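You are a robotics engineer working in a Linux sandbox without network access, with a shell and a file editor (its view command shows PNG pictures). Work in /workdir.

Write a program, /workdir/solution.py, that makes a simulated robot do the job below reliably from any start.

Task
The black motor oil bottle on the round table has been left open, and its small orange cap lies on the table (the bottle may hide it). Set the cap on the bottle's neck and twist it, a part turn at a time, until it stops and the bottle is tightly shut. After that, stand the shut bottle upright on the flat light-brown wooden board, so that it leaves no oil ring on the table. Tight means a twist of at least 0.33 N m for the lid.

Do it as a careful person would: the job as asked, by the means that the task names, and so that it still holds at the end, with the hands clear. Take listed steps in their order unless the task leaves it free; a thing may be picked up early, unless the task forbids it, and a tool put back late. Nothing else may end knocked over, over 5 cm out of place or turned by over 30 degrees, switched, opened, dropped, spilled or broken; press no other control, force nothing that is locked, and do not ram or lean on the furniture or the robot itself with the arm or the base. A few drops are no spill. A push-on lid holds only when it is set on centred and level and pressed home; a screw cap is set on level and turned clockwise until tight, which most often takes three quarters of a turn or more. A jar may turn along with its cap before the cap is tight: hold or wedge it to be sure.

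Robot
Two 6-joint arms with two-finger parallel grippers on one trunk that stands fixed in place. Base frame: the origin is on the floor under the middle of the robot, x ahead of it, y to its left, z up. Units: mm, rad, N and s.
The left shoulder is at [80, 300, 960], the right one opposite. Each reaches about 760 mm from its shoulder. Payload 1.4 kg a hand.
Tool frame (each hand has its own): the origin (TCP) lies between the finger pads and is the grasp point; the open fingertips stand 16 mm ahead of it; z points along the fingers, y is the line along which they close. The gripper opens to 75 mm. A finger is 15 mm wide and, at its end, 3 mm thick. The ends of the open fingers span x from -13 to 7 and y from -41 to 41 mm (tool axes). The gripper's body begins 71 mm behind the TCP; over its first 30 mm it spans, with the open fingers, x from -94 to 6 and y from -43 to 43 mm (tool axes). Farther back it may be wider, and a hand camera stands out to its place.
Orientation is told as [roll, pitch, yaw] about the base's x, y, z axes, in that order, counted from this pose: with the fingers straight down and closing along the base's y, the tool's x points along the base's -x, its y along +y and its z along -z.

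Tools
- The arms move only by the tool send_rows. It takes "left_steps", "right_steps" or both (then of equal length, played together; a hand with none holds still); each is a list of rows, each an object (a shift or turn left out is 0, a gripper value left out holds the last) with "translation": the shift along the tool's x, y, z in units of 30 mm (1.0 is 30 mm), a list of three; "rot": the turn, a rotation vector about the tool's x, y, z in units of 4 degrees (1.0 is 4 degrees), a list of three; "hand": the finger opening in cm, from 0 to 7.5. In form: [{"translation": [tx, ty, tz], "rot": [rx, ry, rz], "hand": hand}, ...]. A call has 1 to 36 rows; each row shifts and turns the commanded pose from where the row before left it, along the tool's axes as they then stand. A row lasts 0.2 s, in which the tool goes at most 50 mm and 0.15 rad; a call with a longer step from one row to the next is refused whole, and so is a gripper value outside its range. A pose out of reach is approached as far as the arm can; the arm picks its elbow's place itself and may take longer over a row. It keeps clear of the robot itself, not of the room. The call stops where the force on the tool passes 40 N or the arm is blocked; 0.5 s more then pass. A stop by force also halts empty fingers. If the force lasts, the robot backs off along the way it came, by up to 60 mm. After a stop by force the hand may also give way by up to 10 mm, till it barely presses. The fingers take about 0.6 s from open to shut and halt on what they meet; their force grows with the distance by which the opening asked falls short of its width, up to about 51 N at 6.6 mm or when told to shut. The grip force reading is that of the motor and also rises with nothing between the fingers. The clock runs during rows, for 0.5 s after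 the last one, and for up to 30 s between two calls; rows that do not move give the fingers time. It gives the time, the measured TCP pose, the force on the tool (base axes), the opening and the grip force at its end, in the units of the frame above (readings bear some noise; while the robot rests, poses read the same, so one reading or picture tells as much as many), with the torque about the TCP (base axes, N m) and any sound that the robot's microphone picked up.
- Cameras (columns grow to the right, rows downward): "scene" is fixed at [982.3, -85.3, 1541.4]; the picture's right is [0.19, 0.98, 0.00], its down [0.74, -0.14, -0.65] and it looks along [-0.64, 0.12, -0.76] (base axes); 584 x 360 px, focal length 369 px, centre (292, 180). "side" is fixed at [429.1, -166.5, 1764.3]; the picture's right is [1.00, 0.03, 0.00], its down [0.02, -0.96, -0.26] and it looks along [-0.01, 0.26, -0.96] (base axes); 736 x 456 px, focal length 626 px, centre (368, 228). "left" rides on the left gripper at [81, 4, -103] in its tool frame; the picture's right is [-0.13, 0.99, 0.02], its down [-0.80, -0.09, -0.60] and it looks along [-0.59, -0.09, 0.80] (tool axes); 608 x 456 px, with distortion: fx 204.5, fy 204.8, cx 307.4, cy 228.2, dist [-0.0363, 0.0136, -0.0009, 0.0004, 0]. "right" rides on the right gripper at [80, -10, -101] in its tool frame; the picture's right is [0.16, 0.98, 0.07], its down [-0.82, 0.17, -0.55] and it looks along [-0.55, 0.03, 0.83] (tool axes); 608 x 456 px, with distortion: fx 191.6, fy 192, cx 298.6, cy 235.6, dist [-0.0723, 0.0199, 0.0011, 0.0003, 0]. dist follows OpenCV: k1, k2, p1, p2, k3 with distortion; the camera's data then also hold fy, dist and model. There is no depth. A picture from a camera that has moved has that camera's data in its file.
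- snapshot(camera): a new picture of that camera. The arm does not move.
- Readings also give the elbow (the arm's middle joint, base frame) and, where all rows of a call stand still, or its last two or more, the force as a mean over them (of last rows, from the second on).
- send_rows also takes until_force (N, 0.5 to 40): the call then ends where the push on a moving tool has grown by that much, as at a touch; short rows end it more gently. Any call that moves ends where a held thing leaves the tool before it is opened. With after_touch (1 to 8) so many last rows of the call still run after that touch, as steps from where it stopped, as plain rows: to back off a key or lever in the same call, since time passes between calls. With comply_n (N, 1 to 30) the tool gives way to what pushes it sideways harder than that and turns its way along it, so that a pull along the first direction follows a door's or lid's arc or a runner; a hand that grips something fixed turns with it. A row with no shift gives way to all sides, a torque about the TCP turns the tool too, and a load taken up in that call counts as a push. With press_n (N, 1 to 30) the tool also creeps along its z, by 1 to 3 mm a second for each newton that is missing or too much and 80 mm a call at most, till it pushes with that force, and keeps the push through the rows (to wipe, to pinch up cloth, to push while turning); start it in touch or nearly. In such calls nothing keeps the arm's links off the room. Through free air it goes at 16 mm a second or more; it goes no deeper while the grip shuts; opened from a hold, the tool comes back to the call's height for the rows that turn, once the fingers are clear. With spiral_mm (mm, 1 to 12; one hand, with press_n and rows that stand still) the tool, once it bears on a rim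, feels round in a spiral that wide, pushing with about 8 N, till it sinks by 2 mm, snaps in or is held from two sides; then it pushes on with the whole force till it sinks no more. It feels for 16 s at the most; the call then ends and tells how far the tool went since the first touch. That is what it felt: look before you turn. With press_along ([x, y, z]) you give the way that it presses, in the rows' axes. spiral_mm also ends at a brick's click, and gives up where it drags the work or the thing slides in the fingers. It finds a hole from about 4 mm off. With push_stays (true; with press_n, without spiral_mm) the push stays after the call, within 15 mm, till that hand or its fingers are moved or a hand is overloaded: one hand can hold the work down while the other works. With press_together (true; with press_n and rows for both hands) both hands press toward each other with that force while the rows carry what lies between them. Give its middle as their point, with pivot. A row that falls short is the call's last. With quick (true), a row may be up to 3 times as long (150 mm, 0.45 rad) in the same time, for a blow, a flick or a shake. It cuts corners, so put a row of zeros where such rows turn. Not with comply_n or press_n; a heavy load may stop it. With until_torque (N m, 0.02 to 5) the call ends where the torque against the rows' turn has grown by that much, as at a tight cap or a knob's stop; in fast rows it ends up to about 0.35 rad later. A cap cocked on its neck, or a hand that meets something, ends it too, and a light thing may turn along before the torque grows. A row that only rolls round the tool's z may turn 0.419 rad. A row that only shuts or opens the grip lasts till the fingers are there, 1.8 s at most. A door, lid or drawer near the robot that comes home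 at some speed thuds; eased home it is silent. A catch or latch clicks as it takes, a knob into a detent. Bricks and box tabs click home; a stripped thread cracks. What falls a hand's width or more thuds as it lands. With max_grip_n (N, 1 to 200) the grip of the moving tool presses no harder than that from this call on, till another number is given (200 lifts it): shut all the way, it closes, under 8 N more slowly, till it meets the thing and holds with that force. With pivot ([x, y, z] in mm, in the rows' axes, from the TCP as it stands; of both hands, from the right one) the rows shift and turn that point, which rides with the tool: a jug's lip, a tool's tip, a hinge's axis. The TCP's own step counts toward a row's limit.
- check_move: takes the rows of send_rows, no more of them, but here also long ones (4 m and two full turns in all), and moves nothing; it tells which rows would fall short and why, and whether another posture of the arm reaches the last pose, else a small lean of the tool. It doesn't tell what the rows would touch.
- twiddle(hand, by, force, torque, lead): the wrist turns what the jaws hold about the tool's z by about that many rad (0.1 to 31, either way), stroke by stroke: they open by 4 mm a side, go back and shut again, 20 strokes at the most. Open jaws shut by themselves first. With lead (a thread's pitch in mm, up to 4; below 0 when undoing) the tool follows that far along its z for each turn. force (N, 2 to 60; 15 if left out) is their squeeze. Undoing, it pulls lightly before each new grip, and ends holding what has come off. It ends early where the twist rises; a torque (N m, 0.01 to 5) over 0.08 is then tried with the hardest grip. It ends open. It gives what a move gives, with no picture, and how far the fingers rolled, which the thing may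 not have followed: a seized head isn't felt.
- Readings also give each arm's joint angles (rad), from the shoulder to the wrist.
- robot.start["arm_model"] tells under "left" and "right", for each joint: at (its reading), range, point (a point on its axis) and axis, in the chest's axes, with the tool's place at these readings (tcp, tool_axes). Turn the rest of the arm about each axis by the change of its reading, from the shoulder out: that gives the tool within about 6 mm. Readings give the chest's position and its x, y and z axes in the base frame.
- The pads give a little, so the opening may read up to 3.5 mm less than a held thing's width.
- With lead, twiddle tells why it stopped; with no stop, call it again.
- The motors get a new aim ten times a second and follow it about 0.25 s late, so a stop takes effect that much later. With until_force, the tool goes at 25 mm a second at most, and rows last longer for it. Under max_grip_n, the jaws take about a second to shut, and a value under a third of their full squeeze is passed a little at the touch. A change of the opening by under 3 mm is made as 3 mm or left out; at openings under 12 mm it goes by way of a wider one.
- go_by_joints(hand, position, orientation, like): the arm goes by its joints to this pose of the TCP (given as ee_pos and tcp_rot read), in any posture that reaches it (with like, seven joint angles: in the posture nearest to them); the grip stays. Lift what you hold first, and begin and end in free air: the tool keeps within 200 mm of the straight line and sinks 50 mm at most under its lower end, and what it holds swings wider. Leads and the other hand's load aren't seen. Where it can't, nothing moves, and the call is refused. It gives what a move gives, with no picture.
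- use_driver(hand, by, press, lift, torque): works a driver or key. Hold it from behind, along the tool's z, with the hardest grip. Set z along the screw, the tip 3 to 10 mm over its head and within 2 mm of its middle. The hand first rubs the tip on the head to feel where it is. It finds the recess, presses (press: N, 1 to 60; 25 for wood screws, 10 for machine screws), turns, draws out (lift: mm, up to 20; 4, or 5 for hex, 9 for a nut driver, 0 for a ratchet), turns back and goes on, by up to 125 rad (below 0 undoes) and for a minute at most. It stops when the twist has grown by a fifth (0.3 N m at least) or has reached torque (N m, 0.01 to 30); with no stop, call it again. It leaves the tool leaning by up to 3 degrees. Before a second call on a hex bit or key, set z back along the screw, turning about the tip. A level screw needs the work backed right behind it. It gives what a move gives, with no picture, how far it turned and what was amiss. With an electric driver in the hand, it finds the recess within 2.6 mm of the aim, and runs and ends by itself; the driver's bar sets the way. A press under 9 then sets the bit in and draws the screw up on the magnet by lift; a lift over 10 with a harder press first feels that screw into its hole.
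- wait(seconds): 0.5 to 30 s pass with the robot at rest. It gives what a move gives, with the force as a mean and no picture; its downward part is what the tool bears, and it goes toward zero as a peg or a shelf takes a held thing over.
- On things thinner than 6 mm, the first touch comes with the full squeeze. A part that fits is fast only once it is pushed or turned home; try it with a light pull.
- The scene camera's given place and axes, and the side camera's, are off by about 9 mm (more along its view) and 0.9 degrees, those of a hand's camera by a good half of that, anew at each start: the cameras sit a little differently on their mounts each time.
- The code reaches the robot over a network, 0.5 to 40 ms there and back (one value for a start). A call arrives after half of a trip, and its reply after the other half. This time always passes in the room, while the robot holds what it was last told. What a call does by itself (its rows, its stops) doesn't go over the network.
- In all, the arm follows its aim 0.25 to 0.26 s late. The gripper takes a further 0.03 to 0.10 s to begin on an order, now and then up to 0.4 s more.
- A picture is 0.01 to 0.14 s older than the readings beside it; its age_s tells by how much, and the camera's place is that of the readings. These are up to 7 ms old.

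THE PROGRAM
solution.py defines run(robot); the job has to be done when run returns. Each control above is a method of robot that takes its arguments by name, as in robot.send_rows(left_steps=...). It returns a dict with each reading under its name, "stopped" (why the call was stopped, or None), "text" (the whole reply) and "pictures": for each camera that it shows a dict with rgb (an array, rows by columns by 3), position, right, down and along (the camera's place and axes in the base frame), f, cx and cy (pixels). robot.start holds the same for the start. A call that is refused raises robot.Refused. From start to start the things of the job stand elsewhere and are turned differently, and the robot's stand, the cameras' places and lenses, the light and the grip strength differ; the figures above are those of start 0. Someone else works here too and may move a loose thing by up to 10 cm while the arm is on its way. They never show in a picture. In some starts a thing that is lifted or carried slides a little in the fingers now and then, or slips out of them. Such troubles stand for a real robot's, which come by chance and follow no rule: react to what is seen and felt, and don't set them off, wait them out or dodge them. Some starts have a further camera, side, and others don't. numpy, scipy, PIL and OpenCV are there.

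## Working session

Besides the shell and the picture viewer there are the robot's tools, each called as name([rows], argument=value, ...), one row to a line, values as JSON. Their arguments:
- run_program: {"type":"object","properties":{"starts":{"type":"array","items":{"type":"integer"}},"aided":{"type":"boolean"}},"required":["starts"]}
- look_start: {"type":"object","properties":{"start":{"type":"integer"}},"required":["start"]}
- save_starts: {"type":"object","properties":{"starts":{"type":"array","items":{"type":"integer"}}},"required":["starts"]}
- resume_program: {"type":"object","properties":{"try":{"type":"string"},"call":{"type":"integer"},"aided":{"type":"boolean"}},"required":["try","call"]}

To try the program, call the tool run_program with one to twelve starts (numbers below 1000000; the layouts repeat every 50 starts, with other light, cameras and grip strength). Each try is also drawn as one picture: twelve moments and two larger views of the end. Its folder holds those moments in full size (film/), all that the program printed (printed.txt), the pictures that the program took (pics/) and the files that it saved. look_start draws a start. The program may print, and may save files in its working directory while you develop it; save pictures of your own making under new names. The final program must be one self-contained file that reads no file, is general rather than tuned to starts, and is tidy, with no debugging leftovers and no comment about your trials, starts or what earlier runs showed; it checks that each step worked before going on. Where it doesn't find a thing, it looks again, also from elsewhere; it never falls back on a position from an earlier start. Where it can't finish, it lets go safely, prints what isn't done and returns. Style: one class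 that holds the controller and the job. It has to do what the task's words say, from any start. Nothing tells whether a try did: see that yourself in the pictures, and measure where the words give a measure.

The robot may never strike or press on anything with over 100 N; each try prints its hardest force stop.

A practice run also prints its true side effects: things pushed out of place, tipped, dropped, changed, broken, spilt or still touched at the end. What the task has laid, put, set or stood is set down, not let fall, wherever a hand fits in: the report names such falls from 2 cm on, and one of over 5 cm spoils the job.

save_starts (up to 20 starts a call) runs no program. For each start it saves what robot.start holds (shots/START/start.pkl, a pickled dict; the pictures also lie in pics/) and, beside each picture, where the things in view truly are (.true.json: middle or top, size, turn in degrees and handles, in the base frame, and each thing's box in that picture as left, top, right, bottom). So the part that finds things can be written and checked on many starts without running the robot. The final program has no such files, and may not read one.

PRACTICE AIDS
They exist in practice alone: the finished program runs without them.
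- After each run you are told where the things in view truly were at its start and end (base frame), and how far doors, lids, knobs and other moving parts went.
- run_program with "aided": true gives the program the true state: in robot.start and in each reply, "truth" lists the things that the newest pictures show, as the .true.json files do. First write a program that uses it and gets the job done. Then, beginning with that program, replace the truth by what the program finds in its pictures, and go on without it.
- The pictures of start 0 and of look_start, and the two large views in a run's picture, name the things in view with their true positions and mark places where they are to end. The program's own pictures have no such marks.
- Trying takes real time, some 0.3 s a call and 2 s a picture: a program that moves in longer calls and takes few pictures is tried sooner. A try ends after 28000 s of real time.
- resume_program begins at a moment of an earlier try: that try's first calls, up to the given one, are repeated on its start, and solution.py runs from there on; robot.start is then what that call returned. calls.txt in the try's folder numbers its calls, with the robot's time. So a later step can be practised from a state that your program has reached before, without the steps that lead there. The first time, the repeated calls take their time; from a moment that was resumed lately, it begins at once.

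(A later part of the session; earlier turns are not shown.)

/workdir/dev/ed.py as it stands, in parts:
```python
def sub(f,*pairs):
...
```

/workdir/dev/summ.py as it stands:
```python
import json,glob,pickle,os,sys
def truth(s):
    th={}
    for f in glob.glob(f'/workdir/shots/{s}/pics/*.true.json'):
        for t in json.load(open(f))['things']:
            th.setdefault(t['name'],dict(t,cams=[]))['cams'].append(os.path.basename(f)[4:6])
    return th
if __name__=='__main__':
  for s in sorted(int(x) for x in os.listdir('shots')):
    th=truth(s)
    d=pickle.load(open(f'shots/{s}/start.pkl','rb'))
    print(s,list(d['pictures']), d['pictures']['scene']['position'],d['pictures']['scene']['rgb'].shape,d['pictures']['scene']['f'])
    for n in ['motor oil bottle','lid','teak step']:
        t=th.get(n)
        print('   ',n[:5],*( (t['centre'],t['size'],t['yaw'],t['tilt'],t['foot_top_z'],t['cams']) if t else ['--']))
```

```bash
cd /workdir; cat src/e_job.py
```

```text
    # Planning

    def cap_plan(self):
        """The cap's pose, turned the way the left hand is to take it, and the hand's tilt."""
        place, room, plans = self.pose("cap")[:3, 3], self.room("board"), []
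        straight = heading_of(place - self.arms["left"]["point"][0])
        for turn, tilt in itertools.product(range(-50, 51, 5), (35, 40, 45, 50)):
            cap = frame(place, (straight + turn * DEG) * UP)
            angles = self.reach("left", cap_grip(cap, tilt * DEG))
            if angles is not None:
                free = min(room(self.balls("left", angles, CAP_OPENING)))
                plans.append((min(free, 15) - 0.2 * abs(turn) - 0.6 * tilt, cap, tilt * DEG))
        if not plans:
            raise Trouble("the cap is out of reach")
        return max(plans, key=lambda plan: plan[0])[1:]

    def can_take(self, hand, bottle, tilt, room, spare=1.0):
        path = [self.reach(hand, bottle_grip(bottle, tilt, away), 0.07 * spare) for away in (0, 1)]
        return all(angles is not None for angles in path) and all(min(room(self.balls(hand, angles, OPEN))) > 8 for angles in path)

    def can_twist(self, bottle, tilt, spare):
        """Whether the left hand can make whole strokes on the cap, clear of the right hand that holds the bottle."""
        holder = self.balls("right", self.reach("right", bottle_grip(bottle, FLAT)), 62)
        path = [self.reach("left", cap_grip(on_neck(bottle, turn, height), tilt), 0.05 * spare)
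                for turn in (FIRST_TURN, LAST_TURN) for height in (-25, 30)]
        return all(angles is not None for angles in path) and between(self.balls("left", path[0], CAP_OPENING), holder) > 5 * spare

    def choose_spot(self, hand, tilt):
        """The best near place for the held bottle, and what it allows.

        0: the right hand can hold on there while the left fetches the cap and twists it on; 1: only while it
        fetches the cap; 2: the left can fetch the cap once the bottle is let go.
        """
        def rank(spot, spare):
            if (off(fetch, "bottle", spot) < 13 * spare or not self.can_take(hand, spot, tilt, room, spare)
                    or not self.can_take("right", spot, FLAT, room, spare)):
                return 3
            if between(fetch, self.balls("right", self.reach("right", bottle_grip(spot, FLAT)), 62)) < 13 * spare:
                return 2
            return 0 if self.can_twist(spot, cap_tilt, spare) else 3 if fetched else 1

        fetched, room = self.parent("cap") != "top", self.room("board")
        if fetched:
            fetch, cap_tilt = np.zeros((1, 4)), self.cap_tilt
        else:
            cap, cap_tilt = self.cap_plan()
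            path = [self.reach("left", cap_grip(cap @ frame(shift), cap_tilt), 0) for shift in CAP_WAY_OUT]
            fetch = np.vstack([self.balls("left", angles, CAP_OPENING) for angles in path if angles is not None])
        here, middle = self.upright(self.pose("bottle")), self.pose("table")[:3, 3]
        best = (rank(here, 1.0), here) if hand == "right" and tilt == FLAT else (3, None)
        floor_room = room if fetched else self.room("board", "cap")
        places = apply(self.pose("top"), GROUND[:56:2, ::2]).reshape(-1, 3)
        options = itertools.product(places[np.linalg.norm(places - middle, axis=1) < TABLE_RADIUS], np.arange(0, 71, 10) * DEG)
        for place, heading in sorted(options, key=lambda option: np.linalg.norm(option[0] - here[:3, 3]) + 40 * abs(option[1] - 0.6)):
            if best[0] == 0:
                break
            spot = frame(place, heading * UP)
            foot = foot_balls(spot)
            if np.linalg.norm(foot[:, :3] - middle, axis=1).max() < TABLE_RADIUS - 42 and min(floor_room(foot)) > 12:
                best = min(best, (rank(spot, 1.7), spot), key=lambda option: option[0])
        if best[0] == 3:
            raise Trouble("there is no place for the bottle that both hands reach")
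        return best

    def upright(self, pose, height=0.0):
        return frame((*pose[:2, 3], self.pose("top")[2, 3] + height), heading_of(pose[:3, 0]) * UP)

    def tilt(self, name):
        """The tilt at which a thing is held."""
        return np.arccos(-self.pose(self.parent(name))[:3, 2] @ self.pose(name)[:3, 2])

    # The steps of the job

    def survey(self):
        """Raises the free hands and finds all that stands on the table, looking from more places until it is found."""
        views, names = [], [name for name in ("bottle", "table", "board", "cap") if self.parent(name) in (None, "top", "floor")]
        for number in range(4):
            for hand in self.arms:
                if self.parent("bottle") != hand:
                    self.overlook(hand, number)
            views = [self.view(camera) for camera in self.cameras() if number == 0 or camera in self.arms] + views
            if number:
                names = [name for name in names if not self.find(name, views)]
            if not names:
                break
        else:
            raise Trouble(f"the {names[0]} is nowhere in sight")
        self.stood += [(name, self.pose(name)) for name in ("bottle", "board")]
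        for view in views:
            self.carve(view)

    def get_bearings(self):
        """Learns how the hands' cameras sit from the fingers that they show, and raises the hands."""
        self.suppose("table", "floor", frame((780, 100, 728)), spread(100, 100, 12, 0.05, 0.05, 0.05))
        for hand in self.arms:
            self.fit(self.view(hand, self.robot.start["pictures"][hand]), "fingers")
            self.glide(hand, lookout(hand, 0))

    def bottle_plan(self):
        """The hand, its tilt, and the end of the bottle from which it can be taken."""
        room = self.room("board", "table")
        grips = [("right", FLAT)] + [("left", FLAT), ("left", STEEP)] * (self.parent("cap") != "left") + [("right", STEEP)]
        for (hand, tilt), turn in itertools.product(grips, (0, np.pi)):
            if self.can_take(hand, self.pose("bottle") @ frame(turn=turn * UP), tilt, room):
                return hand, tilt, turn
        raise Trouble("neither hand can take the bottle")

    def take_bottle(self):
        """Grips the bottle from one narrow end, looking twice on the way in."""
        hand, tilt, turn = self.bottle_plan()
        self.attach("bottle", "top", turn)
        self.overlook(OTHER[hand], 0)
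        for away in (1, 0.7):
            self.travel(hand, bottle_grip(self.pose("bottle"), tilt, away))
            self.check(hand, "bottle")
        self.move_in(hand, *(bottle_grip(self.pose("bottle"), tilt, away) for away in (0, 1)))
        self.clasp(hand, "bottle")
        self.suppose("bottle", hand, self.centred("bottle", hand), spread(2, 0.7, 1.5, 1, 1, 1))

    def centred(self, name, hand):
        """The thing's pose once the closing fingers have shifted it to their middle."""
        tool, pose = self.pose(hand), self.pose(name)
        return frame(tool[:3, 1] * (tool[:3, 1] @ (tool - pose)[:3, 3])) @ pose

    def holding(self, name, pose):
        """The tool's pose that puts the held thing at this pose."""
        return pose @ np.linalg.inv(self.pose(name)) @ self.pose(self.parent(name))

    def carry_bottle(self, spot):
        """Takes the bottle's weight, and carries it to above the spot, no higher than what lies on the way asks."""
        hand, here = self.parent("bottle"), self.upright(self.pose("bottle"))
        self.overlook(OTHER[hand], 0)
        room = self.room(*(name for name in ("board", "cap") if self.parent(name) == "top"))
        clear = all(min(room(foot_balls(pose))) > 8 for pose in lines([here, self.upright(spot)], 10))
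        lifted, above = (self.upright(pose, CARRY_HEIGHT + (0 if clear else BOARD_HEIGHT)) for pose in (here, spot))
        self.glide(hand, self.holding("bottle", lifted), step=5, load=self.weight)
        give = np.sum(forward(self.arms[hand], self.angles(hand))[1][2] ** 2 / STIFFNESS)
        self.weight = np.clip(self.weight + (lifted - self.pose("bottle"))[2, 3] / give, 0, 12)
        self.look_at_load()
        self.glide(hand, self.holding("bottle", lifted), load=self.weight)
        self.glide(hand, self.holding("bottle", above), step=14)

    def look_at_load(self):
        """Sees how far the bottle has slid in the fingers."""
        views, before = [self.view(camera) for camera in self.cameras() if camera != self.parent("bottle")], self.belief
        self.loosen("bottle", spread(5, 1, 8, 0.5, 3, 1.5))
        if max([self.fit(view, "bottle", SURE["bottle"]) or 0 for view in views]) < SURE["bottle"]:
            self.belief = before

    def lower_bottle(self, spot):
        """Sets the bottle down, and lets what lies under it take its weight."""
        hand = self.parent("bottle")
        self.look_at_load()
        self.glide(hand, self.holding("bottle", frame(-2 * UP) @ spot), step=6)
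        self.trace(hand, [self.holding("bottle", spot)] * 6, load=0)
        if not -9 < self.pose("bottle")[2, 3] - spot[2, 3] < 16:
            self.glide(hand, self.holding("bottle", frame(CARRY_HEIGHT * UP) @ spot), step=6, load=self.weight)
            raise Trouble("the bottle does not stand where it was set")

    def release_bottle(self):
        hand, bottle = self.parent("bottle"), self.pose("bottle")
        self.suppose("bottle", "top", frame(bottle[:3, 3], heading_of(bottle[:3, 0]) * UP), spread(3, 3, 3, 0.1, 0.1, 2))
        self.grip(hand, OPEN)
        self.move_out(hand)
        self.check(hand, "bottle")

    def make_room(self):
        """Has the right hand hold the bottle where the left hand can do its next step; the left may have to turn it first."""
        while True:
            if self.parent("bottle") == "top":
                self.take_bottle()
            hand, tilt = self.parent("bottle"), FLAT if self.tilt("bottle") > (FLAT + STEEP) / 2 else STEEP
            rank, spot = self.choose_spot(hand, tilt)
            if apart(spot, self.upright(self.pose("bottle"))) > 1 or self.arms[hand]["load"]:
                self.carry_bottle(spot)
                self.lower_bottle(spot)
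            if hand == "right" and tilt == FLAT and rank < 2:
                return
            self.release_bottle()
            if rank == 2:
                self.overlook(hand, 0)
                return

    def take_cap(self):
        """Grips the cap, draws it back from under whatever may overhang it, and lifts it."""
        planned, tilt = self.cap_plan()
        self.cap_tilt = tilt
        self.attach("cap", "top", heading_of(planned[:3, 0]) - heading_of(self.pose("cap")[:3, 0]))
        self.grip("left", CAP_OPENING)
        for shift in ((-30, 0, 75), (-15, 0, 28)):
            self.travel("left", cap_grip(self.pose("cap") @ frame(shift), tilt))
            self.check("left", "cap")
        self.move_in("left", *(cap_grip(self.pose("cap") @ frame(shift), tilt) for shift in CAP_WAY_OUT))
        self.clasp("left", "cap")
        self.suppose("cap", "left", self.centred("cap", "left"), spread(1.5, 0.4, 1.5, 1, 2, 0.1))
        self.move_out("left")

    def look_at_neck(self, names=("cap", "bottle")):
        """Sees the cap and the bottle from the left hand."""
        view = self.view("left")
        self.loosen("bottle", spread(0.5, 0.5, 0.2, 0.15, 0.15, 0.1))
        for name in names:
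            if self.follow(view, name, SLID[name]) < 0.5:
                raise Trouble(f"the {name} is not seen at the left hand")

    def cap_on_mouth(self):
        """The cap's pose, counted from the middle of the bottle's mouth."""
        return np.linalg.inv(on_neck(self.pose("bottle"), 0, 0)) @ self.pose("cap")

    def seat_cap(self):
        """Hooks the cap's near edge over the neck, pushes it against the neck till it drops on, and levels it."""
        def at(*where):
            return self.holding("cap", on_neck(self.pose("bottle"), *where))

        for turn in (FIRST_TURN, LAST_TURN):
            self.travel("left", at(turn, 25))
            self.look_at_neck()
        for aside in (0, 0, 3, -3):
            self.glide("left", at(SEAT_TURN, 10, (-5, aside), LEAN), step=6)
            self.look_at_neck()
            self.arms["left"]["way out"] = [np.linalg.inv(at(SEAT_TURN, 0)) @ at(SEAT_TURN, 35)]
            self.glide("left", at(SEAT_TURN, -2, (-4, aside - 2), LEAN), step=3, load=-1.0)
            on_rim = self.cap_on_mouth()[2, 3]
            for push, sweep in ((2, 7), (6, -10), (7, 11), (8, -13), (9, 14), (10, -16)):
                self.glide("left", at(SEAT_TURN, -2, (push, aside + sweep), LEAN), step=4)
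                if self.cap_on_mouth()[2, 3] < on_rim - 1.8:
                    break
            middle = self.cap_on_mouth()[:2, 3]
            self.glide("left", at(SEAT_TURN, -6, middle), step=3, load=-1.5)
            if self.cap_on_mouth()[2, 3] < on_rim - 1.8:
                self.trace("left", [at(SEAT_TURN, -6 - 10 * share, middle, 3 * DEG * np.sin(np.pi * share) * level(4 * np.pi * share)[:2])
                                    for share in np.linspace(0, 1, 18)], load=-2.5)
                self.look_at_neck(["cap"])
                if self.cap_on_mouth()[2, 3] < max(on_rim - 10, -13):
                    return self.stroke()
            self.glide("left", at(SEAT_TURN, 20), step=8, load=0)
        raise Trouble("the cap does not go on the neck")

    def stroke(self):
        """Turns the gripped cap clockwise as far as the hand can, lets go, and tells whether the cap stood firm."""
        mouth = on_neck(self.pose("bottle"), 0, 0)
        tool = np.linalg.inv(mouth) @ self.pose("left")
        turns = np.linspace(0, LAST_TURN - heading_of(tool[:3, 2]), 15)[1:]
        self.trace("left", [mouth @ tool] * 2, load=-1.5)
        firm = not self.trace("left", [mouth @ frame(turn=turn * UP) @ tool for turn in turns], until_torque=FIRM)
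        firm = firm or min(self.now["left_moment"][2], -self.now["right_moment"][2]) > FIRM
        self.trace("left", [self.pose("left")] * 2, load=0)
        self.suppose("cap", "bottle", on_neck(self.pose("bottle"), FIRST_TURN, SEATED), spread(0.3, 0.3, 2, 0.5, 0.5, 0.1))
        self.grip("left", CAP_OPENING)
        self.glide("left", mouth @ frame(turn=turns[-1] * UP) @ tool)
        self.look_at_neck()
        if self.cap_on_mouth()[2, 3] > -12:
            raise Trouble("the cap does not sit on the neck")
        return firm

    def twist_cap(self):
        """Turns the cap stroke by stroke, until twice in a row it stands up to well over the torque asked."""
        if "way out" not in self.arms["left"]:
            self.grip("left", CAP_OPENING)
            self.travel("left", cap_grip(on_neck(self.pose("bottle"), SEAT_TURN, SEATED + 35), self.cap_tilt))
            self.look_at_neck()
        stops = 0
        for _ in range(20):
            self.move_in("left", *(cap_grip(on_neck(self.pose("bottle"), FIRST_TURN, SEATED + up), self.cap_tilt) for up in (0, 35)))
            self.clasp("left", "cap")
            stops = stops + 1 if self.stroke() else 0
            if stops == 2:
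                self.tight = True
                return self.move_out("left")
        raise Trouble("the cap does not come tight")

    def board_margin(self, bottle):
        """How far inside the board's edges the foot of a bottle at this pose lies."""
        foot = apply(np.linalg.inv(self.pose("board")) @ bottle, bottle_section(1, 0))
        return np.min(np.array([BOARD_LENGTH, BOARD_WIDTH]) / 2 - np.abs(foot[:, :2]))

    def board_spot(self):
        """The place well inside the board's edges that the hand with the bottle reaches most easily."""
        hand, room, tilt, here = self.parent("bottle"), self.room("board"), self.tilt("bottle"), self.pose("bottle")
        spots = [self.pose("board") @ frame((along, 0, BOARD_HEIGHT), turn * DEG * UP)
                 for along in (0, -20, 20, -40, 40) for turn in range(0, 360, 10)]
        spots.sort(key=lambda spot: apart(spot, here) / 20 - self.board_margin(spot) + np.linalg.norm((spot - self.pose("board"))[:2, 3]) / 10)
        for spot in spots:
            if self.board_margin(spot) > 5 and self.can_take(hand, spot, tilt, room):
                return spot
        raise Trouble("the board is out of reach")

    def stand_on_board(self):
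        """Carries the bottle over the board, watched by the free hand, sets it down and checks how it stands."""
        if self.parent("bottle") == "top":
            self.take_bottle()
        other = OTHER[self.parent("bottle")]
        self.overlook(other, 0)
        self.check(other, "board")
        self.carry_bottle(self.board_spot())
        self.overlook(other, 1)
        self.check(other, "board")
        self.lower_bottle(self.board_spot())
        self.release_bottle()
        self.survey()

    def on_board(self):
        if self.parent("bottle") != "top" or self.parent("board") != "top":
            return False
        bottle = self.pose("bottle")
        return self.board_margin(bottle) > 0 and abs(bottle[2, 3] - self.pose("top")[2, 3] - BOARD_HEIGHT) < 10

    def free_hands(self):
        """Notes what has left the fingers, opens the empty hands, and draws them and a held cap clear."""
        self.now = self.robot.wait(seconds=1.5)
        for hand in self.arms:
            self.settle(hand)
        for name in GRIPS:
            if self.parent(name) in self.arms and not self.feels(self.parent(name), name):
                self.suppose(name, "top", self.upright(self.pose(name)), FOUND[name])
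        for hand in self.arms:
            if hand not in map(self.parent, GRIPS):
                self.grip(hand, OPEN)
            if hand != self.parent("bottle"):
                self.move_out(hand)

    def advance(self):
        """Does the steps that are still open."""
        self.survey()
        if self.parent("cap") == "top":
            self.make_room()
            self.take_cap()
        if not self.tight:
            self.make_room()
            if self.parent("cap") == "left":
                self.seat_cap()
            self.twist_cap()
        if not self.on_board():
            self.stand_on_board()

    def work(self):
        self.get_bearings()
        for attempt in range(ATTEMPTS):
            try:
                if attempt:
                    self.free_hands()
                self.advance()
                if self.on_board():
                    return print("The bottle is tightly shut and stands on the board.")
            except (Trouble, self.robot.Refused) as trouble:
                print(f"Looking again, as {trouble}.")
        print("Not done")


def run(robot):
    Job(robot).work()
```

```bash
cd /workdir; cat dev/build.sh dev/wrap.py dev/ed.py dev/sum.sh dev/show.sh dev/replay.py; ls . dev
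```

```text
#!/bin/bash
cd /workdir
if [ "$1" = final ]; then cat src/[a-z]_*.py | grep -v '#DBG' > solution.py; else cat src/[a-z]_*.py dev/wrap.py > solution.py; fi
python3 -c "import ast;ast.parse(open('solution.py').read())"


# ---- practice wrapper (not part of the final program)
import sys, pickle, time, traceback
_NAMES = dict(bottle='motor oil bottle', cap='lid', board='teak step')
class _Spy:
    def __init__(s, robot): s.rb = robot; s.start = robot.start; s.Refused = robot.Refused; s.log = [('start', {}, robot.start)]; s.truth = robot.start.get('truth')
    def __getattr__(s, n):
        def f(**kw):
            r = getattr(s.rb, n)(**kw); s.log.append((n, kw, r)); s.truth = r.get('truth') or s.truth
            x = [l for l in r['text'].split('\n') if 'heard' in l or 'stop' in l or 'of reach' in l]
            if x: print(f'   !{len(s.log) - 1}', ' | '.join(x)[:230])
            return r
        return f
def _fmt(a):
    if isinstance(a, np.ndarray) and a.shape == (4, 4): return f"{a[:3, 3].round().astype(int)}"
    if isinstance(a, dict): return a.get('camera', '')
    if isinstance(a, (float, np.floating)): return f'{a:.2f}'
    if isinstance(a, (str, int, bool, np.bool_)) or a is None: return str(a)
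    return ''
def _err(J, n):
    t = {t['name']: t for t in J.robot.truth or []}.get(_NAMES.get(n))
    if not t or n not in J.anchors: return ''
    P = J.pose(n); c = apply(P, UP * dict(bottle=111.5, cap=11.2, board=12.5)[n])
    return f"{n}@{np.array(t['centre']).astype(int)}y{t['yaw']:.0f}t{t['tilt']} e{(c - t['centre']).round().astype(int)}" + (f"{wrap(heading_of(P[:3, 0]) / DEG - t['yaw'], 180):+.0f}" if n != 'cap' else '')
def _mouth(J):
    if 'cap' not in J.anchors or 'bottle' not in J.anchors: return ''
    M = J.cap_on_mouth()
    return f"mouth{M[:3, 3]}ax{M[:2, 2] / DEG}" if np.linalg.norm(M[:3, 3]) < 45 else ''
def _hook(name, after=None):
    f = getattr(Job, name, None)
    if f is None: return
    def g(J, *a, **k):
        if not after: print(f"#{len(J.robot.log) - 1} t={J.now['t']:.0f} {name}", *map(_fmt, a))
        r = f(J, *a, **k)
        if after:
            x = after(J, a, r)
            if x: print(f" {len(J.robot.log) - 1} {name}", x)
        return r
    setattr(Job, name, g)
def _drive(J, a, r):
    h = a[0]; D = J.pose(h)[:3, 3] - J.goal(h)[:3, 3]
    return f"{h[0]} {_fmt(J.goal(h))} d{D} " + (f"Mz={J.now['left_moment'][2]},{J.now['right_moment'][2]} " + _mouth(J) + ' ' + _err(J, 'cap') if h == 'left' and _mouth(J) else ' '.join(_err(J, n) for n in ('bottle', 'cap') if J.parent(n) == h)) + (f" W={J.weight:.1f}" if J.arms[h]['load'] else '')
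for _n in 'survey take_bottle carry_bottle lower_bottle release_bottle take_cap seat_cap twist_cap stand_on_board free_hands inspect right_cap'.split(): _hook(_n)
_hook('drive', _drive)
_hook('grip', lambda J, a, r: f"{a[0][0]} {a[1]} -> {J.now[a[0] + '_gripper_width']} g={J.now[a[0] + '_grasp_force']}")
_hook('find', lambda J, a, r: f"{a[0]} {r} {max(J.dbg)[1]} {_err(J, a[0])}")
_hook('follow', lambda J, a, r: f"{a[0]['camera'][:2]} {a[1]} {r:.2f} {_err(J, a[1])} {_mouth(J)}")
_hook('look_at_load', lambda J, a, r: _err(J, 'bottle'))
_hook('choose_spot', lambda J, a, r: f"{r[0]} {_fmt(r[1])} {heading_of(r[1][:3, 0]) / DEG:.0f}")
def run(robot, out='out.txt'):
    keep = sys.stdout
    if out: sys.stdout = open(out, 'w', buffering=1)
    np.set_printoptions(precision=1, suppress=True, linewidth=200); spy = _Spy(robot); J = Job(spy)
    try: J.work()
    except Exception: print('CRASH', traceback.format_exc()[-700:])
    print('END', J.now['t'], *(_err(J, n) for n in _NAMES), 'cpu', round(time.process_time()))
    if out: pickle.dump(spy.log, open('log.pkl', 'wb'))
    sys.stdout = keep
    return None if out else J
def sub(f,*pairs):
    p='/workdir/'+(f if '/' in f else 'src/'+[n for n in __import__('os').listdir('/workdir/src') if n.startswith(f+'_')][0]); s=open(p).read()
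    for old,new in zip(pairs[::2],pairs[1::2]):
        if isinstance(old,tuple):
            assert s.count(old[0])==1,(old[0],s.count(old[0])); a=s.index(old[0]); b=s.index(old[1],a+1) if old[1] else len(s); s=s[:a]+new+s[b:]
        else:
            assert s.count(old)==1,(old,s.count(old)); s=s.replace(old,new)
    open(p,'w').write(s)
#!/bin/bash
for d in /workdir/runs/$1_*; do f=$d/out.txt; echo "== $(basename $d) strokes $(grep -c 'grip l 54' $f) stops $(grep -c 'torque grew' $f) seat $(sed -n '/seat_cap/,/twist_cap/p' $f | grep -c drive) $(grep -o 'W=[0-9.]*' $f | tail -1)"; grep -E '^Look|^Not|^The|CRASH|Error|!' $f | grep -v 'torque grew' | cut -c1-170; grep ^END $f | sed 's/\[ */[/g; s/  */ /g'; done
#!/bin/bash
# show.sh RUN_start FROM TO [n]
sed -n "/$2/,/${3:-^END}/p" /workdir/runs/$1/out.txt | sed 's/drive l \[[^]]*\]/L/; s/drive r/R/; s/follow //; s/\[ */[/g; s/  */ /g' | head -${4:-200}
"""replay.py RUN [call[:zoom]...]: reruns the current source on a logged try; overlays at these snapshot calls."""
from lib import *
import lib,io,contextlib
exec(open('/workdir/dev/wrap.py').read(),lib.__dict__)
class Done(BaseException): pass
class Fake:
    class Refused(Exception): pass
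    def __init__(s,log,want,cb): s.log=log; s.i=0; s.start=log[0][2]; s.want=want; s.cb=cb; s.pending=[]
    def flush(s):
        for i,J,v in s.pending: s.cb(i,J,v)
        s.pending=[]
    def __getattr__(s,n):
        def f(**kw):
            if n!='snapshot':
                s.flush()
                if s.want and s.i>=max(s.want): raise Done
            s.i+=1
            if s.i>=len(s.log) or s.log[s.i][0]!=n or kw.get('camera')!=s.log[s.i][1].get('camera'): print('DIVERGED',s.i); raise Done
            return s.log[s.i][2]
        return f
_view=Job.view
def replay(d,want=(),cb=None):
    F=Fake(pickle.load(open(d+'/log.pkl','rb')),want,cb)
    def view(J,c,p=None):
        v=_view(J,c,p); F.J=J
        if F.i in want: F.pending.append((F.i,J,v))
        return v
    Job.view=view; out=io.StringIO()
    with contextlib.redirect_stdout(out):
        try: lib.run(F,None)
        except Done: pass
        F.flush()
    return out.getvalue(),F
if __name__=='__main__':
    d=glob.glob('/workdir/runs/'+sys.argv[1]+'*')[0] if '_start' not in sys.argv[1] else '/workdir/runs/'+sys.argv[1]; W={int(a.split(':')[0]):a.split(':')[1:] for a in sys.argv[2:]}; ims=[]
    def cb(i,J,v):
        k=int(W[i][0]) if W[i] else 1; im=overlay(J,v,None,k,.65)
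        if W[i]:
            n=W[i][1] if len(W[i])>1 else 'bottle'; c=(project(v['lens'],apply(np.linalg.inv(J.eye(v))@J.pose(n,view=v),UP*(200 if n=='bottle' else 10)))*k).astype(int)
            im=cv2.getRectSubPix(im,(520,390),(float(c[0])+.5,float(c[1])+.5))
        cv2.putText(im,str(i),(5,20),0,.7,(0,0,255),2); ims.append(im)
    out,F=replay(d,W,cb); open('/workdir/dev/replay.txt','w').write(out)
    if ims: montage(ims,min(3,len(ims)))
.:
dev
pics
runs
shots
solution.py
src
start0

dev:
ba.pkl
ba.py
ba2.py
ba3.py
ba5.py
build.sh
collect.py
ed.py
fing.py
fr.py
jid.py
kin.py
lash.py
last.sh
lib.py
m.png
m1.png
m_left.png
m_right.png
m_scene.png
m_side.png
mlog.py
mont.py
near.pkl
plan0.py
replay.py
replay.txt
show.sh
sum.sh
summ.py
t2.py
t_find.py
t_grip.py
t_ik.py
t_plan.py
vis0.py
wrap.py
xlib.py
z1.png
z2.png
zoom.py
```

```bash
cd /workdir/dev; python3 - <<'E'
from ed import sub
sub('b',"ARM_BERTH = 45\n","ARM_BERTH = 45\nCARRY_HEIGHT = 25\n","ATTEMPTS = 5","ATTEMPTS = 6")
E
./build.sh; cat lib.py
```

```text
import sys,os,glob,pickle,time
os.environ['OMP_NUM_THREADS']='1'; os.environ['OPENBLAS_NUM_THREADS']='1'
sys.path.insert(0,'/workdir/dev')
from summ import truth
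SRC=''.join(open(f).read() for f in sorted(glob.glob('/workdir/src/[a-z]_*.py'))); open('/tmp/all.py','w').write(SRC); exec(compile(SRC,'/tmp/all.py','exec'))
cv2.setNumThreads(1)
np.set_printoptions(precision=1,suppress=True,linewidth=200)
NAMES=dict(bottle='motor oil bottle',cap='lid',board='teak step',box='rag box')
def true_poses(th):
    if isinstance(th,list): th={t['name']:t for t in th}
    O={k:frame(th[n]['centre'][:2]+[th['teak step']['foot_top_z'][0]],th[n]['yaw']*DEG*UP) for k,n in NAMES.items() if n in th}
    b=th['rag box']; O['table']=frame(apply(frame(b['centre'][:2]+[O['board'][2,3]],(b['yaw']+83)*DEG*UP),[101,-174,0]))
    return O
class Stub:
    def __init__(s,start): s.start=start
def shot(s): return pickle.load(open(f'/workdir/shots/{s}/start.pkl','rb'))
SHOTS=sorted(int(x) for x in os.listdir('/workdir/shots'))
def overlay(J,v,names=None,k=1,gamma=1):
    im=cv2.resize((255*(v['rgb'][:,:,::-1]/255)**gamma).astype(np.uint8),None,fx=k,fy=k,interpolation=cv2.INTER_CUBIC)
    for n in names or list(J.anchors)+(['fingers'] if v['camera'] in J.arms and J.now[v['camera']+'_gripper_width']>74 else []):
        M,pieces=J.outline(v,n,J.state)
        for p,_,_ in pieces:
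            X=apply(M,p)
            for u in ((project(v['lens'],X[X[:,2]>10])+.5)*k).astype(int):
                if 0<=u[0]<im.shape[1] and 0<=u[1]<im.shape[0]: im[u[1]:u[1]+1+(k>2),u[0]:u[0]+1+(k>2)]=(0,255,0) if n!='cap' else (255,255,0)
    return im
def montage(ims,n,size=(520,390),out='/workdir/dev/m.png'):
    ims=[cv2.resize(i,size,interpolation=cv2.INTER_AREA) if i.shape[1::-1]!=size else i for i in ims]
    while len(ims)%n: ims.append(ims[0]*0)
    cv2.imwrite(out,np.vstack([np.hstack(ims[i:i+n]) for i in range(0,len(ims),n)]))
```

run_program(starts=[12,19,21,32,4,1,2,3], aided=true)

```text
start 12: the program ran to its end; ended at 375 s after 177 calls; force stops 0; side effects: none; picture: runs/023_start12/film.png
truly, at the start (base frame, mm): motor oil bottle middle [552.0, 146.0, 846.0], turned -34.0 degrees; teak step middle [580.0, -77.0, 747.0], turned -55.0 degrees; lid middle [628.0, 82.0, 746.0], turned -4.0 degrees; rag bundle middle [736.0, 308.0, 818.0]; rag box middle [746.0, 260.0, 795.0], turned -88.0 degrees; trash bag roll middle [752.0, 214.0, 807.0], turned -88.0 degrees
truly, at the end (base frame, mm): motor oil bottle middle [571.0, -81.0, 871.0], turned -34.0 degrees; teak step middle [580.0, -77.0, 747.0], turned -55.0 degrees; lid middle [571.0, -81.0, 975.0], turned 8.0 degrees; trash bag roll middle [752.0, 214.0, 807.0], turned -88.0 degrees; rag bundle middle [736.0, 308.0, 818.0]; rag box middle [746.0, 260.0, 795.0], turned -88.0 degrees
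truly, parts that move: red caulk gun rod slides from 0 (shut) to 160 (open) mm: -0 at the start, -0 to -0 on the way, 0 at the end; red caulk gun trigger turns from 0 (shut) to 24 (open) degrees: -0 at the start, -0 to -0 on the way, -0 at the end

start 19: the program ran to its end; ended at 454 s after 208 calls; force stops 0; side effects: none; picture: runs/023_start19/film.png
truly, at the start (base frame, mm): motor oil bottle middle [481.0, 28.0, 833.0], turned 26.0 degrees; teak step middle [558.0, -112.0, 734.0], turned 119.0 degrees; rag bundle middle [748.0, 254.0, 804.0]; lid middle [620.0, 42.0, 732.0], turned -29.0 degrees; rag box middle [753.0, 206.0, 779.0], turned -92.0 degrees; trash bag roll middle [756.0, 161.0, 791.0], turned -92.0 degrees; chuck key middle [768.0, -176.0, 729.0], turned 148.0 degrees; service leaflet middle [790.0, -283.0, 722.0], its own corners [[726.0, -178.0, 722.0], [670.0, -306.0, 722.0], [853.0, -387.0, 722.0], [909.0, -259.0, 721.0]], 100% lying open; red caulk gun trigger middle [789.0, -140.0, 751.0], turned to -0.0 degrees (shut 0.0, open 24.0)
truly, at the end (base frame, mm): motor oil bottle middle [556.0, -110.0, 858.0], turned -39.0 degrees; teak step middle [558.0, -112.0, 734.0], turned 119.0 degrees; lid middle [556.0, -110.0, 962.0], turned -27.0 degrees; rag bundle middle [748.0, 254.0, 804.0]; trash bag roll middle [756.0, 161.0, 791.0], turned -92.0 degrees; rag box middle [753.0, 206.0, 779.0], turned -92.0 degrees
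truly, parts that move: red caulk gun trigger turns from 0 (shut) to 24 (open) degrees: -0 at the start, -0 to -0 on the way, -0 at the end; red caulk gun rod slides from 0 (shut) to 160 (open) mm: -0 at the start, -0 to -0 on the way, -0 at the end

start 21: the program ran to its end; ended at 298 s after 146 calls; force stops 0; side effects: none; picture: runs/023_start21/film.png
truly, at the start (base frame, mm): motor oil bottle middle [484.0, 27.0, 839.0], turned 29.0 degrees; teak step middle [596.0, -105.0, 740.0], turned 41.0 degrees; rag bundle middle [718.0, 288.0, 811.0]; lid middle [611.0, 62.0, 739.0], turned -35.0 degrees; rag box middle [730.0, 240.0, 793.0], turned -89.0 degrees; trash bag roll middle [736.0, 191.0, 806.0], turned -89.0 degrees; chuck key middle [765.0, -140.0, 736.0], turned 151.0 degrees; service leaflet middle [792.0, -246.0, 728.0], its own corners [[723.0, -145.0, 728.0], [673.0, -275.0, 728.0], [860.0, -347.0, 728.0], [910.0, -216.0, 728.0]], 100% lying open
truly, at the end (base frame, mm): motor oil bottle middle [597.0, -106.0, 864.0], turned 40.0 degrees; teak step middle [596.0, -105.0, 740.0], turned 41.0 degrees; lid middle [597.0, -106.0, 968.0], turned 45.0 degrees; rag bundle middle [718.0, 288.0, 811.0]; trash bag roll middle [736.0, 191.0, 806.0], turned -89.0 degrees; rag box middle [730.0, 240.0, 793.0], turned -89.0 degrees; chuck key middle [765.0, -140.0, 736.0], turned 151.0 degrees; red caulk gun rod middle [749.0, 5.0, 758.0], slid to 0.1 (shut 0.0, open 160.0)
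truly, parts that move: red caulk gun rod slides from 0 (shut) to 160 (open) mm: -0 at the start, -0 to 0.1 on the way, 0.1 at the end; red caulk gun trigger turns from 0 (shut) to 24 (open) degrees: -0 at the start, -0 to -0 on the way, -0 at the end

start 32: the program ran to its end; ended at 321 s after 159 calls; force stops 0; side effects: none; picture: runs/023_start32/film.png
truly, at the start (base frame, mm): motor oil bottle middle [553.0, 36.0, 839.0], turned 166.0 degrees; teak step middle [622.0, -109.0, 740.0], turned 41.0 degrees; rag bundle middle [748.0, 284.0, 811.0]; lid middle [651.0, 72.0, 739.0], turned -52.0 degrees; rag box middle [757.0, 236.0, 789.0], turned -89.0 degrees; trash bag roll middle [763.0, 189.0, 802.0], turned -89.0 degrees; chuck key middle [791.0, -145.0, 736.0], turned 151.0 degrees
truly, at the end (base frame, mm): motor oil bottle middle [623.0, -104.0, 864.0], turned -138.0 degrees; teak step middle [622.0, -109.0, 740.0], turned 41.0 degrees; lid middle [623.0, -104.0, 968.0], turned 30.0 degrees; rag bundle middle [748.0, 284.0, 811.0]; trash bag roll middle [763.0, 189.0, 802.0], turned -89.0 degrees; rag box middle [757.0, 236.0, 789.0], turned -89.0 degrees
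truly, parts that move: red caulk gun rod slides from 0 (shut) to 160 (open) mm: -0 at the start, -0 to -0 on the way, -0 at the end; red caulk gun trigger turns from 0 (shut) to 24 (open) degrees: -0 at the start, -0 to -0 on the way, -0 at the end

start 4: the program ran to its end; ended at 335 s after 159 calls; force stops 0; side effects: none; picture: runs/023_start4/film.png
truly, at the start (base frame, mm): motor oil bottle middle [409.0, 108.0, 831.0], turned -12.0 degrees; teak step middle [533.0, -28.0, 732.0], turned 51.0 degrees; rag bundle middle [588.0, 382.0, 802.0]; trash bag roll middle [617.0, 293.0, 789.0], turned -79.0 degrees; rag box middle [604.0, 336.0, 777.0], turned -79.0 degrees; lid middle [520.0, 135.0, 730.0], turned -93.0 degrees; red caulk gun rod middle [665.0, 110.0, 749.0], slid to -0.0 (shut 0.0, open 160.0); service leaflet middle [751.0, -132.0, 719.0], its own corners [[666.0, -45.0, 720.0], [639.0, -182.0, 720.0], [836.0, -220.0, 719.0], [862.0, -82.0, 719.0]], 100% lying open; chuck key middle [706.0, -33.0, 727.0], turned 161.0 degrees
truly, at the end (base frame, mm): motor oil bottle middle [529.0, -29.0, 856.0], turned 51.0 degrees; teak step middle [533.0, -28.0, 732.0], turned 51.0 degrees; lid middle [529.0, -29.0, 960.0], turned -11.0 degrees; trash bag roll middle [617.0, 293.0, 789.0], turned -79.0 degrees; rag bundle middle [588.0, 382.0, 802.0]; rag box middle [604.0, 336.0, 777.0], turned -79.0 degrees; red caulk gun rod middle [664.0, 105.0, 749.0], slid to 0.2 (shut 0.0, open 160.0); red caulk gun trigger middle [721.0, 2.0, 749.0], turned to -0.0 degrees (shut 0.0, open 24.0); chuck key middle [706.0, -33.0, 727.0], turned 161.0 degrees; red caulk gun middle [802.0, -6.0, 749.0], turned -25.0 degrees; service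 leaflet middle [751.0, -132.0, 719.0], its own corners [[666.0, -45.0, 720.0], [639.0, -182.0, 720.0], [836.0, -220.0, 719.0], [862.0, -82.0, 719.0]], 100% lying open
truly, parts that move: red caulk gun rod slides from 0 (shut) to 160 (open) mm: -0 at the start, -0 to 0.2 on the way, 0.2 at the end; red caulk gun trigger turns from 0 (shut) to 24 (open) degrees: -0 at the start, -0 to -0 on the way, -0 at the end

start 1: the program ran to its end; ended at 284 s after 135 calls; force stops 0; side effects: none; picture: runs/023_start1/film.png
truly, at the start (base frame, mm): motor oil bottle middle [492.0, 33.0, 836.0], turned -160.0 degrees; teak step middle [611.0, -46.0, 737.0], turned 46.0 degrees; lid middle [625.0, 140.0, 735.0], turned -95.0 degrees; rag bundle middle [702.0, 356.0, 807.0]; rag box middle [714.0, 309.0, 784.0], turned -84.0 degrees; trash bag roll middle [724.0, 265.0, 796.0], turned -84.0 degrees; red caulk gun rod middle [755.0, 79.0, 754.0], slid to -0.0 (shut 0.0, open 160.0)
truly, at the end (base frame, mm): motor oil bottle middle [606.0, -48.0, 861.0], turned -136.0 degrees; teak step middle [611.0, -46.0, 737.0], turned 46.0 degrees; lid middle [606.0, -48.0, 965.0], turned -26.0 degrees; trash bag roll middle [724.0, 265.0, 796.0], turned -84.0 degrees; rag bundle middle [702.0, 356.0, 807.0]; rag box middle [714.0, 309.0, 784.0], turned -84.0 degrees; red caulk gun rod middle [755.0, 79.0, 754.0], slid to -0.0 (shut 0.0, open 160.0)
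truly, parts that move: red caulk gun rod slides from 0 (shut) to 160 (open) mm: -0 at the start, -0 to -0 on the way, -0 at the end; red caulk gun trigger turns from 0 (shut) to 24 (open) degrees: -0 at the start, -0 to -0 on the way, -0 at the end

start 2: the program ran to its end; ended at 326 s after 160 calls; force stops 0; side effects: none; picture: runs/023_start2/film.png
truly, at the start (base frame, mm): motor oil bottle middle [549.0, 144.0, 849.0], turned -13.0 degrees; teak step middle [604.0, -86.0, 750.0], turned 40.0 degrees; rag bundle middle [732.0, 304.0, 821.0]; lid middle [637.0, 96.0, 748.0], turned -6.0 degrees; rag box middle [744.0, 257.0, 804.0], turned -90.0 degrees; trash bag roll middle [749.0, 205.0, 818.0], turned -90.0 degrees; service leaflet middle [797.0, -231.0, 738.0], its own corners [[731.0, -128.0, 738.0], [679.0, -258.0, 738.0], [864.0, -333.0, 738.0], [916.0, -203.0, 738.0]], 100% lying open; chuck key middle [772.0, -124.0, 745.0], turned 150.0 degrees
truly, at the end (base frame, mm): motor oil bottle middle [597.0, -89.0, 874.0], turned 39.0 degrees; teak step middle [604.0, -86.0, 750.0], turned 40.0 degrees; lid middle [597.0, -89.0, 978.0], turned 64.0 degrees; trash bag roll middle [749.0, 205.0, 818.0], turned -90.0 degrees; rag bundle middle [732.0, 304.0, 821.0]; rag box middle [744.0, 257.0, 804.0], turned -90.0 degrees; red caulk gun rod middle [760.0, 24.0, 767.0], slid to -0.0 (shut 0.0, open 160.0)
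truly, parts that move: red caulk gun rod slides from 0 (shut) to 160 (open) mm: -0 at the start, -0 to -0 on the way, -0 at the end; red caulk gun trigger turns from 0 (shut) to 24 (open) degrees: -0 at the start, -0 to -0 on the way, -0 at the end

start 3: the program ran to its end; ended at 327 s after 157 calls; force stops 0; side effects: none; picture: runs/023_start3/film.png
truly, at the start (base frame, mm): motor oil bottle middle [479.0, 160.0, 843.0], turned -71.0 degrees; teak step middle [616.0, -27.0, 744.0], turned 47.0 degrees; lid middle [616.0, 140.0, 742.0], turned -66.0 degrees; rag bundle middle [698.0, 377.0, 814.0]; rag box middle [714.0, 331.0, 795.0], turned -83.0 degrees; trash bag roll middle [724.0, 283.0, 808.0], turned -83.0 degrees; red caulk gun rod middle [758.0, 101.0, 761.0], slid to -0.0 (shut 0.0, open 160.0)
truly, at the end (base frame, mm): motor oil bottle middle [611.0, -28.0, 868.0], turned 46.0 degrees; teak step middle [616.0, -27.0, 744.0], turned 47.0 degrees; lid middle [611.0, -28.0, 972.0], turned 13.0 degrees; trash bag roll middle [724.0, 283.0, 808.0], turned -83.0 degrees; rag bundle middle [698.0, 377.0, 814.0]; rag box middle [714.0, 331.0, 795.0], turned -83.0 degrees; red caulk gun rod middle [757.0, 99.0, 761.0], slid to 0.1 (shut 0.0, open 160.0)
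truly, parts that move: red caulk gun rod slides from 0 (shut) to 160 (open) mm: -0 at the start, -0 to 0.1 on the way, 0.1 at the end; red caulk gun trigger turns from 0 (shut) to 24 (open) degrees: -0 at the start, -0 to -0 on the way, -0 at the end
```

```bash
cd /workdir/dev; ./sum.sh 023
```

```text
== 023_start1 strokes 9 stops 2 seat 14 W=5.2
The bottle is tightly shut and stands on the board.
END 283.8 bottle@[606 -48 861]y-136t0 e[2 2 -4]+0 cap@[606 -48 965]y-26t0 e[2 2 -3] board@[611 -46 737]y46t0 e[1 2 -3]+0 cpu 31
== 023_start12 strokes 9 stops 2 seat 14 W=6.7
   !162 right hand out of reach, approached as far as the arm can: row 10 (row 10: the arm would meet the other arm; short by 8.0 mm and 0.017 rad)
Looking again, as the right arm stopped: out of reach.
The bottle is tightly shut and stands on the board.
END 374.9 bottle@[571 -81 871]y-34t0 e[10 2 -2]-8 cap@[571 -81 975]y8t0 e[10 2 -1] board@[580 -77 747]y-55t0 e[12 6 -3]+1 cpu 35
== 023_start19 strokes 9 stops 2 seat 12 W=5.8
   !21 stopped in row 10 (right hand): the held thing left the tool; the commanded pose is now the measured one
Looking again, as the right arm stopped: stopped in row 10 (right hand): the held thing left the tool; the commanded pose is now the measured one.
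   !156 stopped in row 13 (right hand): the held thing left the tool; the commanded pose is now the measured one
Looking again, as the right arm stopped: stopped in row 13 (right hand): the held thing left the tool; the commanded pose is now the measured one.
The bottle is tightly shut and stands on the board.
END 453.8 bottle@[556 -110 858]y-39t0 e[2 2 -5]-1 cap@[556 -110 962]y-27t0 e[2 2 -6] board@[558 -112 734]y119t0 e[3 3 -4]+0 cpu 59
== 023_start2 strokes 9 stops 2 seat 14 W=5.2
The bottle is tightly shut and stands on the board.
END 326.3 bottle@[597 -89 874]y39t0 e[6 8 -1]+1 cap@[597 -89 978]y64t0 e[6 8 0] board@[604 -86 750]y40t0 e[5 6 -2]+0 cpu 32
== 023_start21 strokes 9 stops 2 seat 14 W=6.4
The bottle is tightly shut and stands on the board.
END 297.9 bottle@[597 -106 864]y40t0 e[2 -8 1]-2 cap@[597 -106 968]y45t0 e[1 -8 2] board@[596 -105 740]y41t0 e[3 -8 0]-1 cpu 31
== 023_start3 strokes 9 stops 2 seat 14 W=5.4
The bottle is tightly shut and stands on the board.
END 327.3 bottle@[611 -28 868]y46t0 e[-1 2 3]+0 cap@[611 -28 972]y13t0 e[-1 2 4] board@[616 -27 744]y47t0 e[-1 2 1]+0 cpu 33
== 023_start32 strokes 9 stops 2 seat 14 W=6.3
The bottle is tightly shut and stands on the board.
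END 320.9 bottle@[623 -104 864]y-138t0 e[9 2 -1]-3 cap@[623 -104 968]y30t0 e[9 2 0] board@[622 -109 740]y41t0 e[9 2 -3]+0 cpu 32
== 023_start4 strokes 9 stops 2 seat 14 W=5.2
The bottle is tightly shut and stands on the board.
END 334.5 bottle@[529 -29 856]y51t0 e[-9 12 4]+1 cap@[529 -29 960]y-11t0 e[-9 11 4] board@[533 -28 732]y51t0 e[-9 11 2]+1 cpu 36
```

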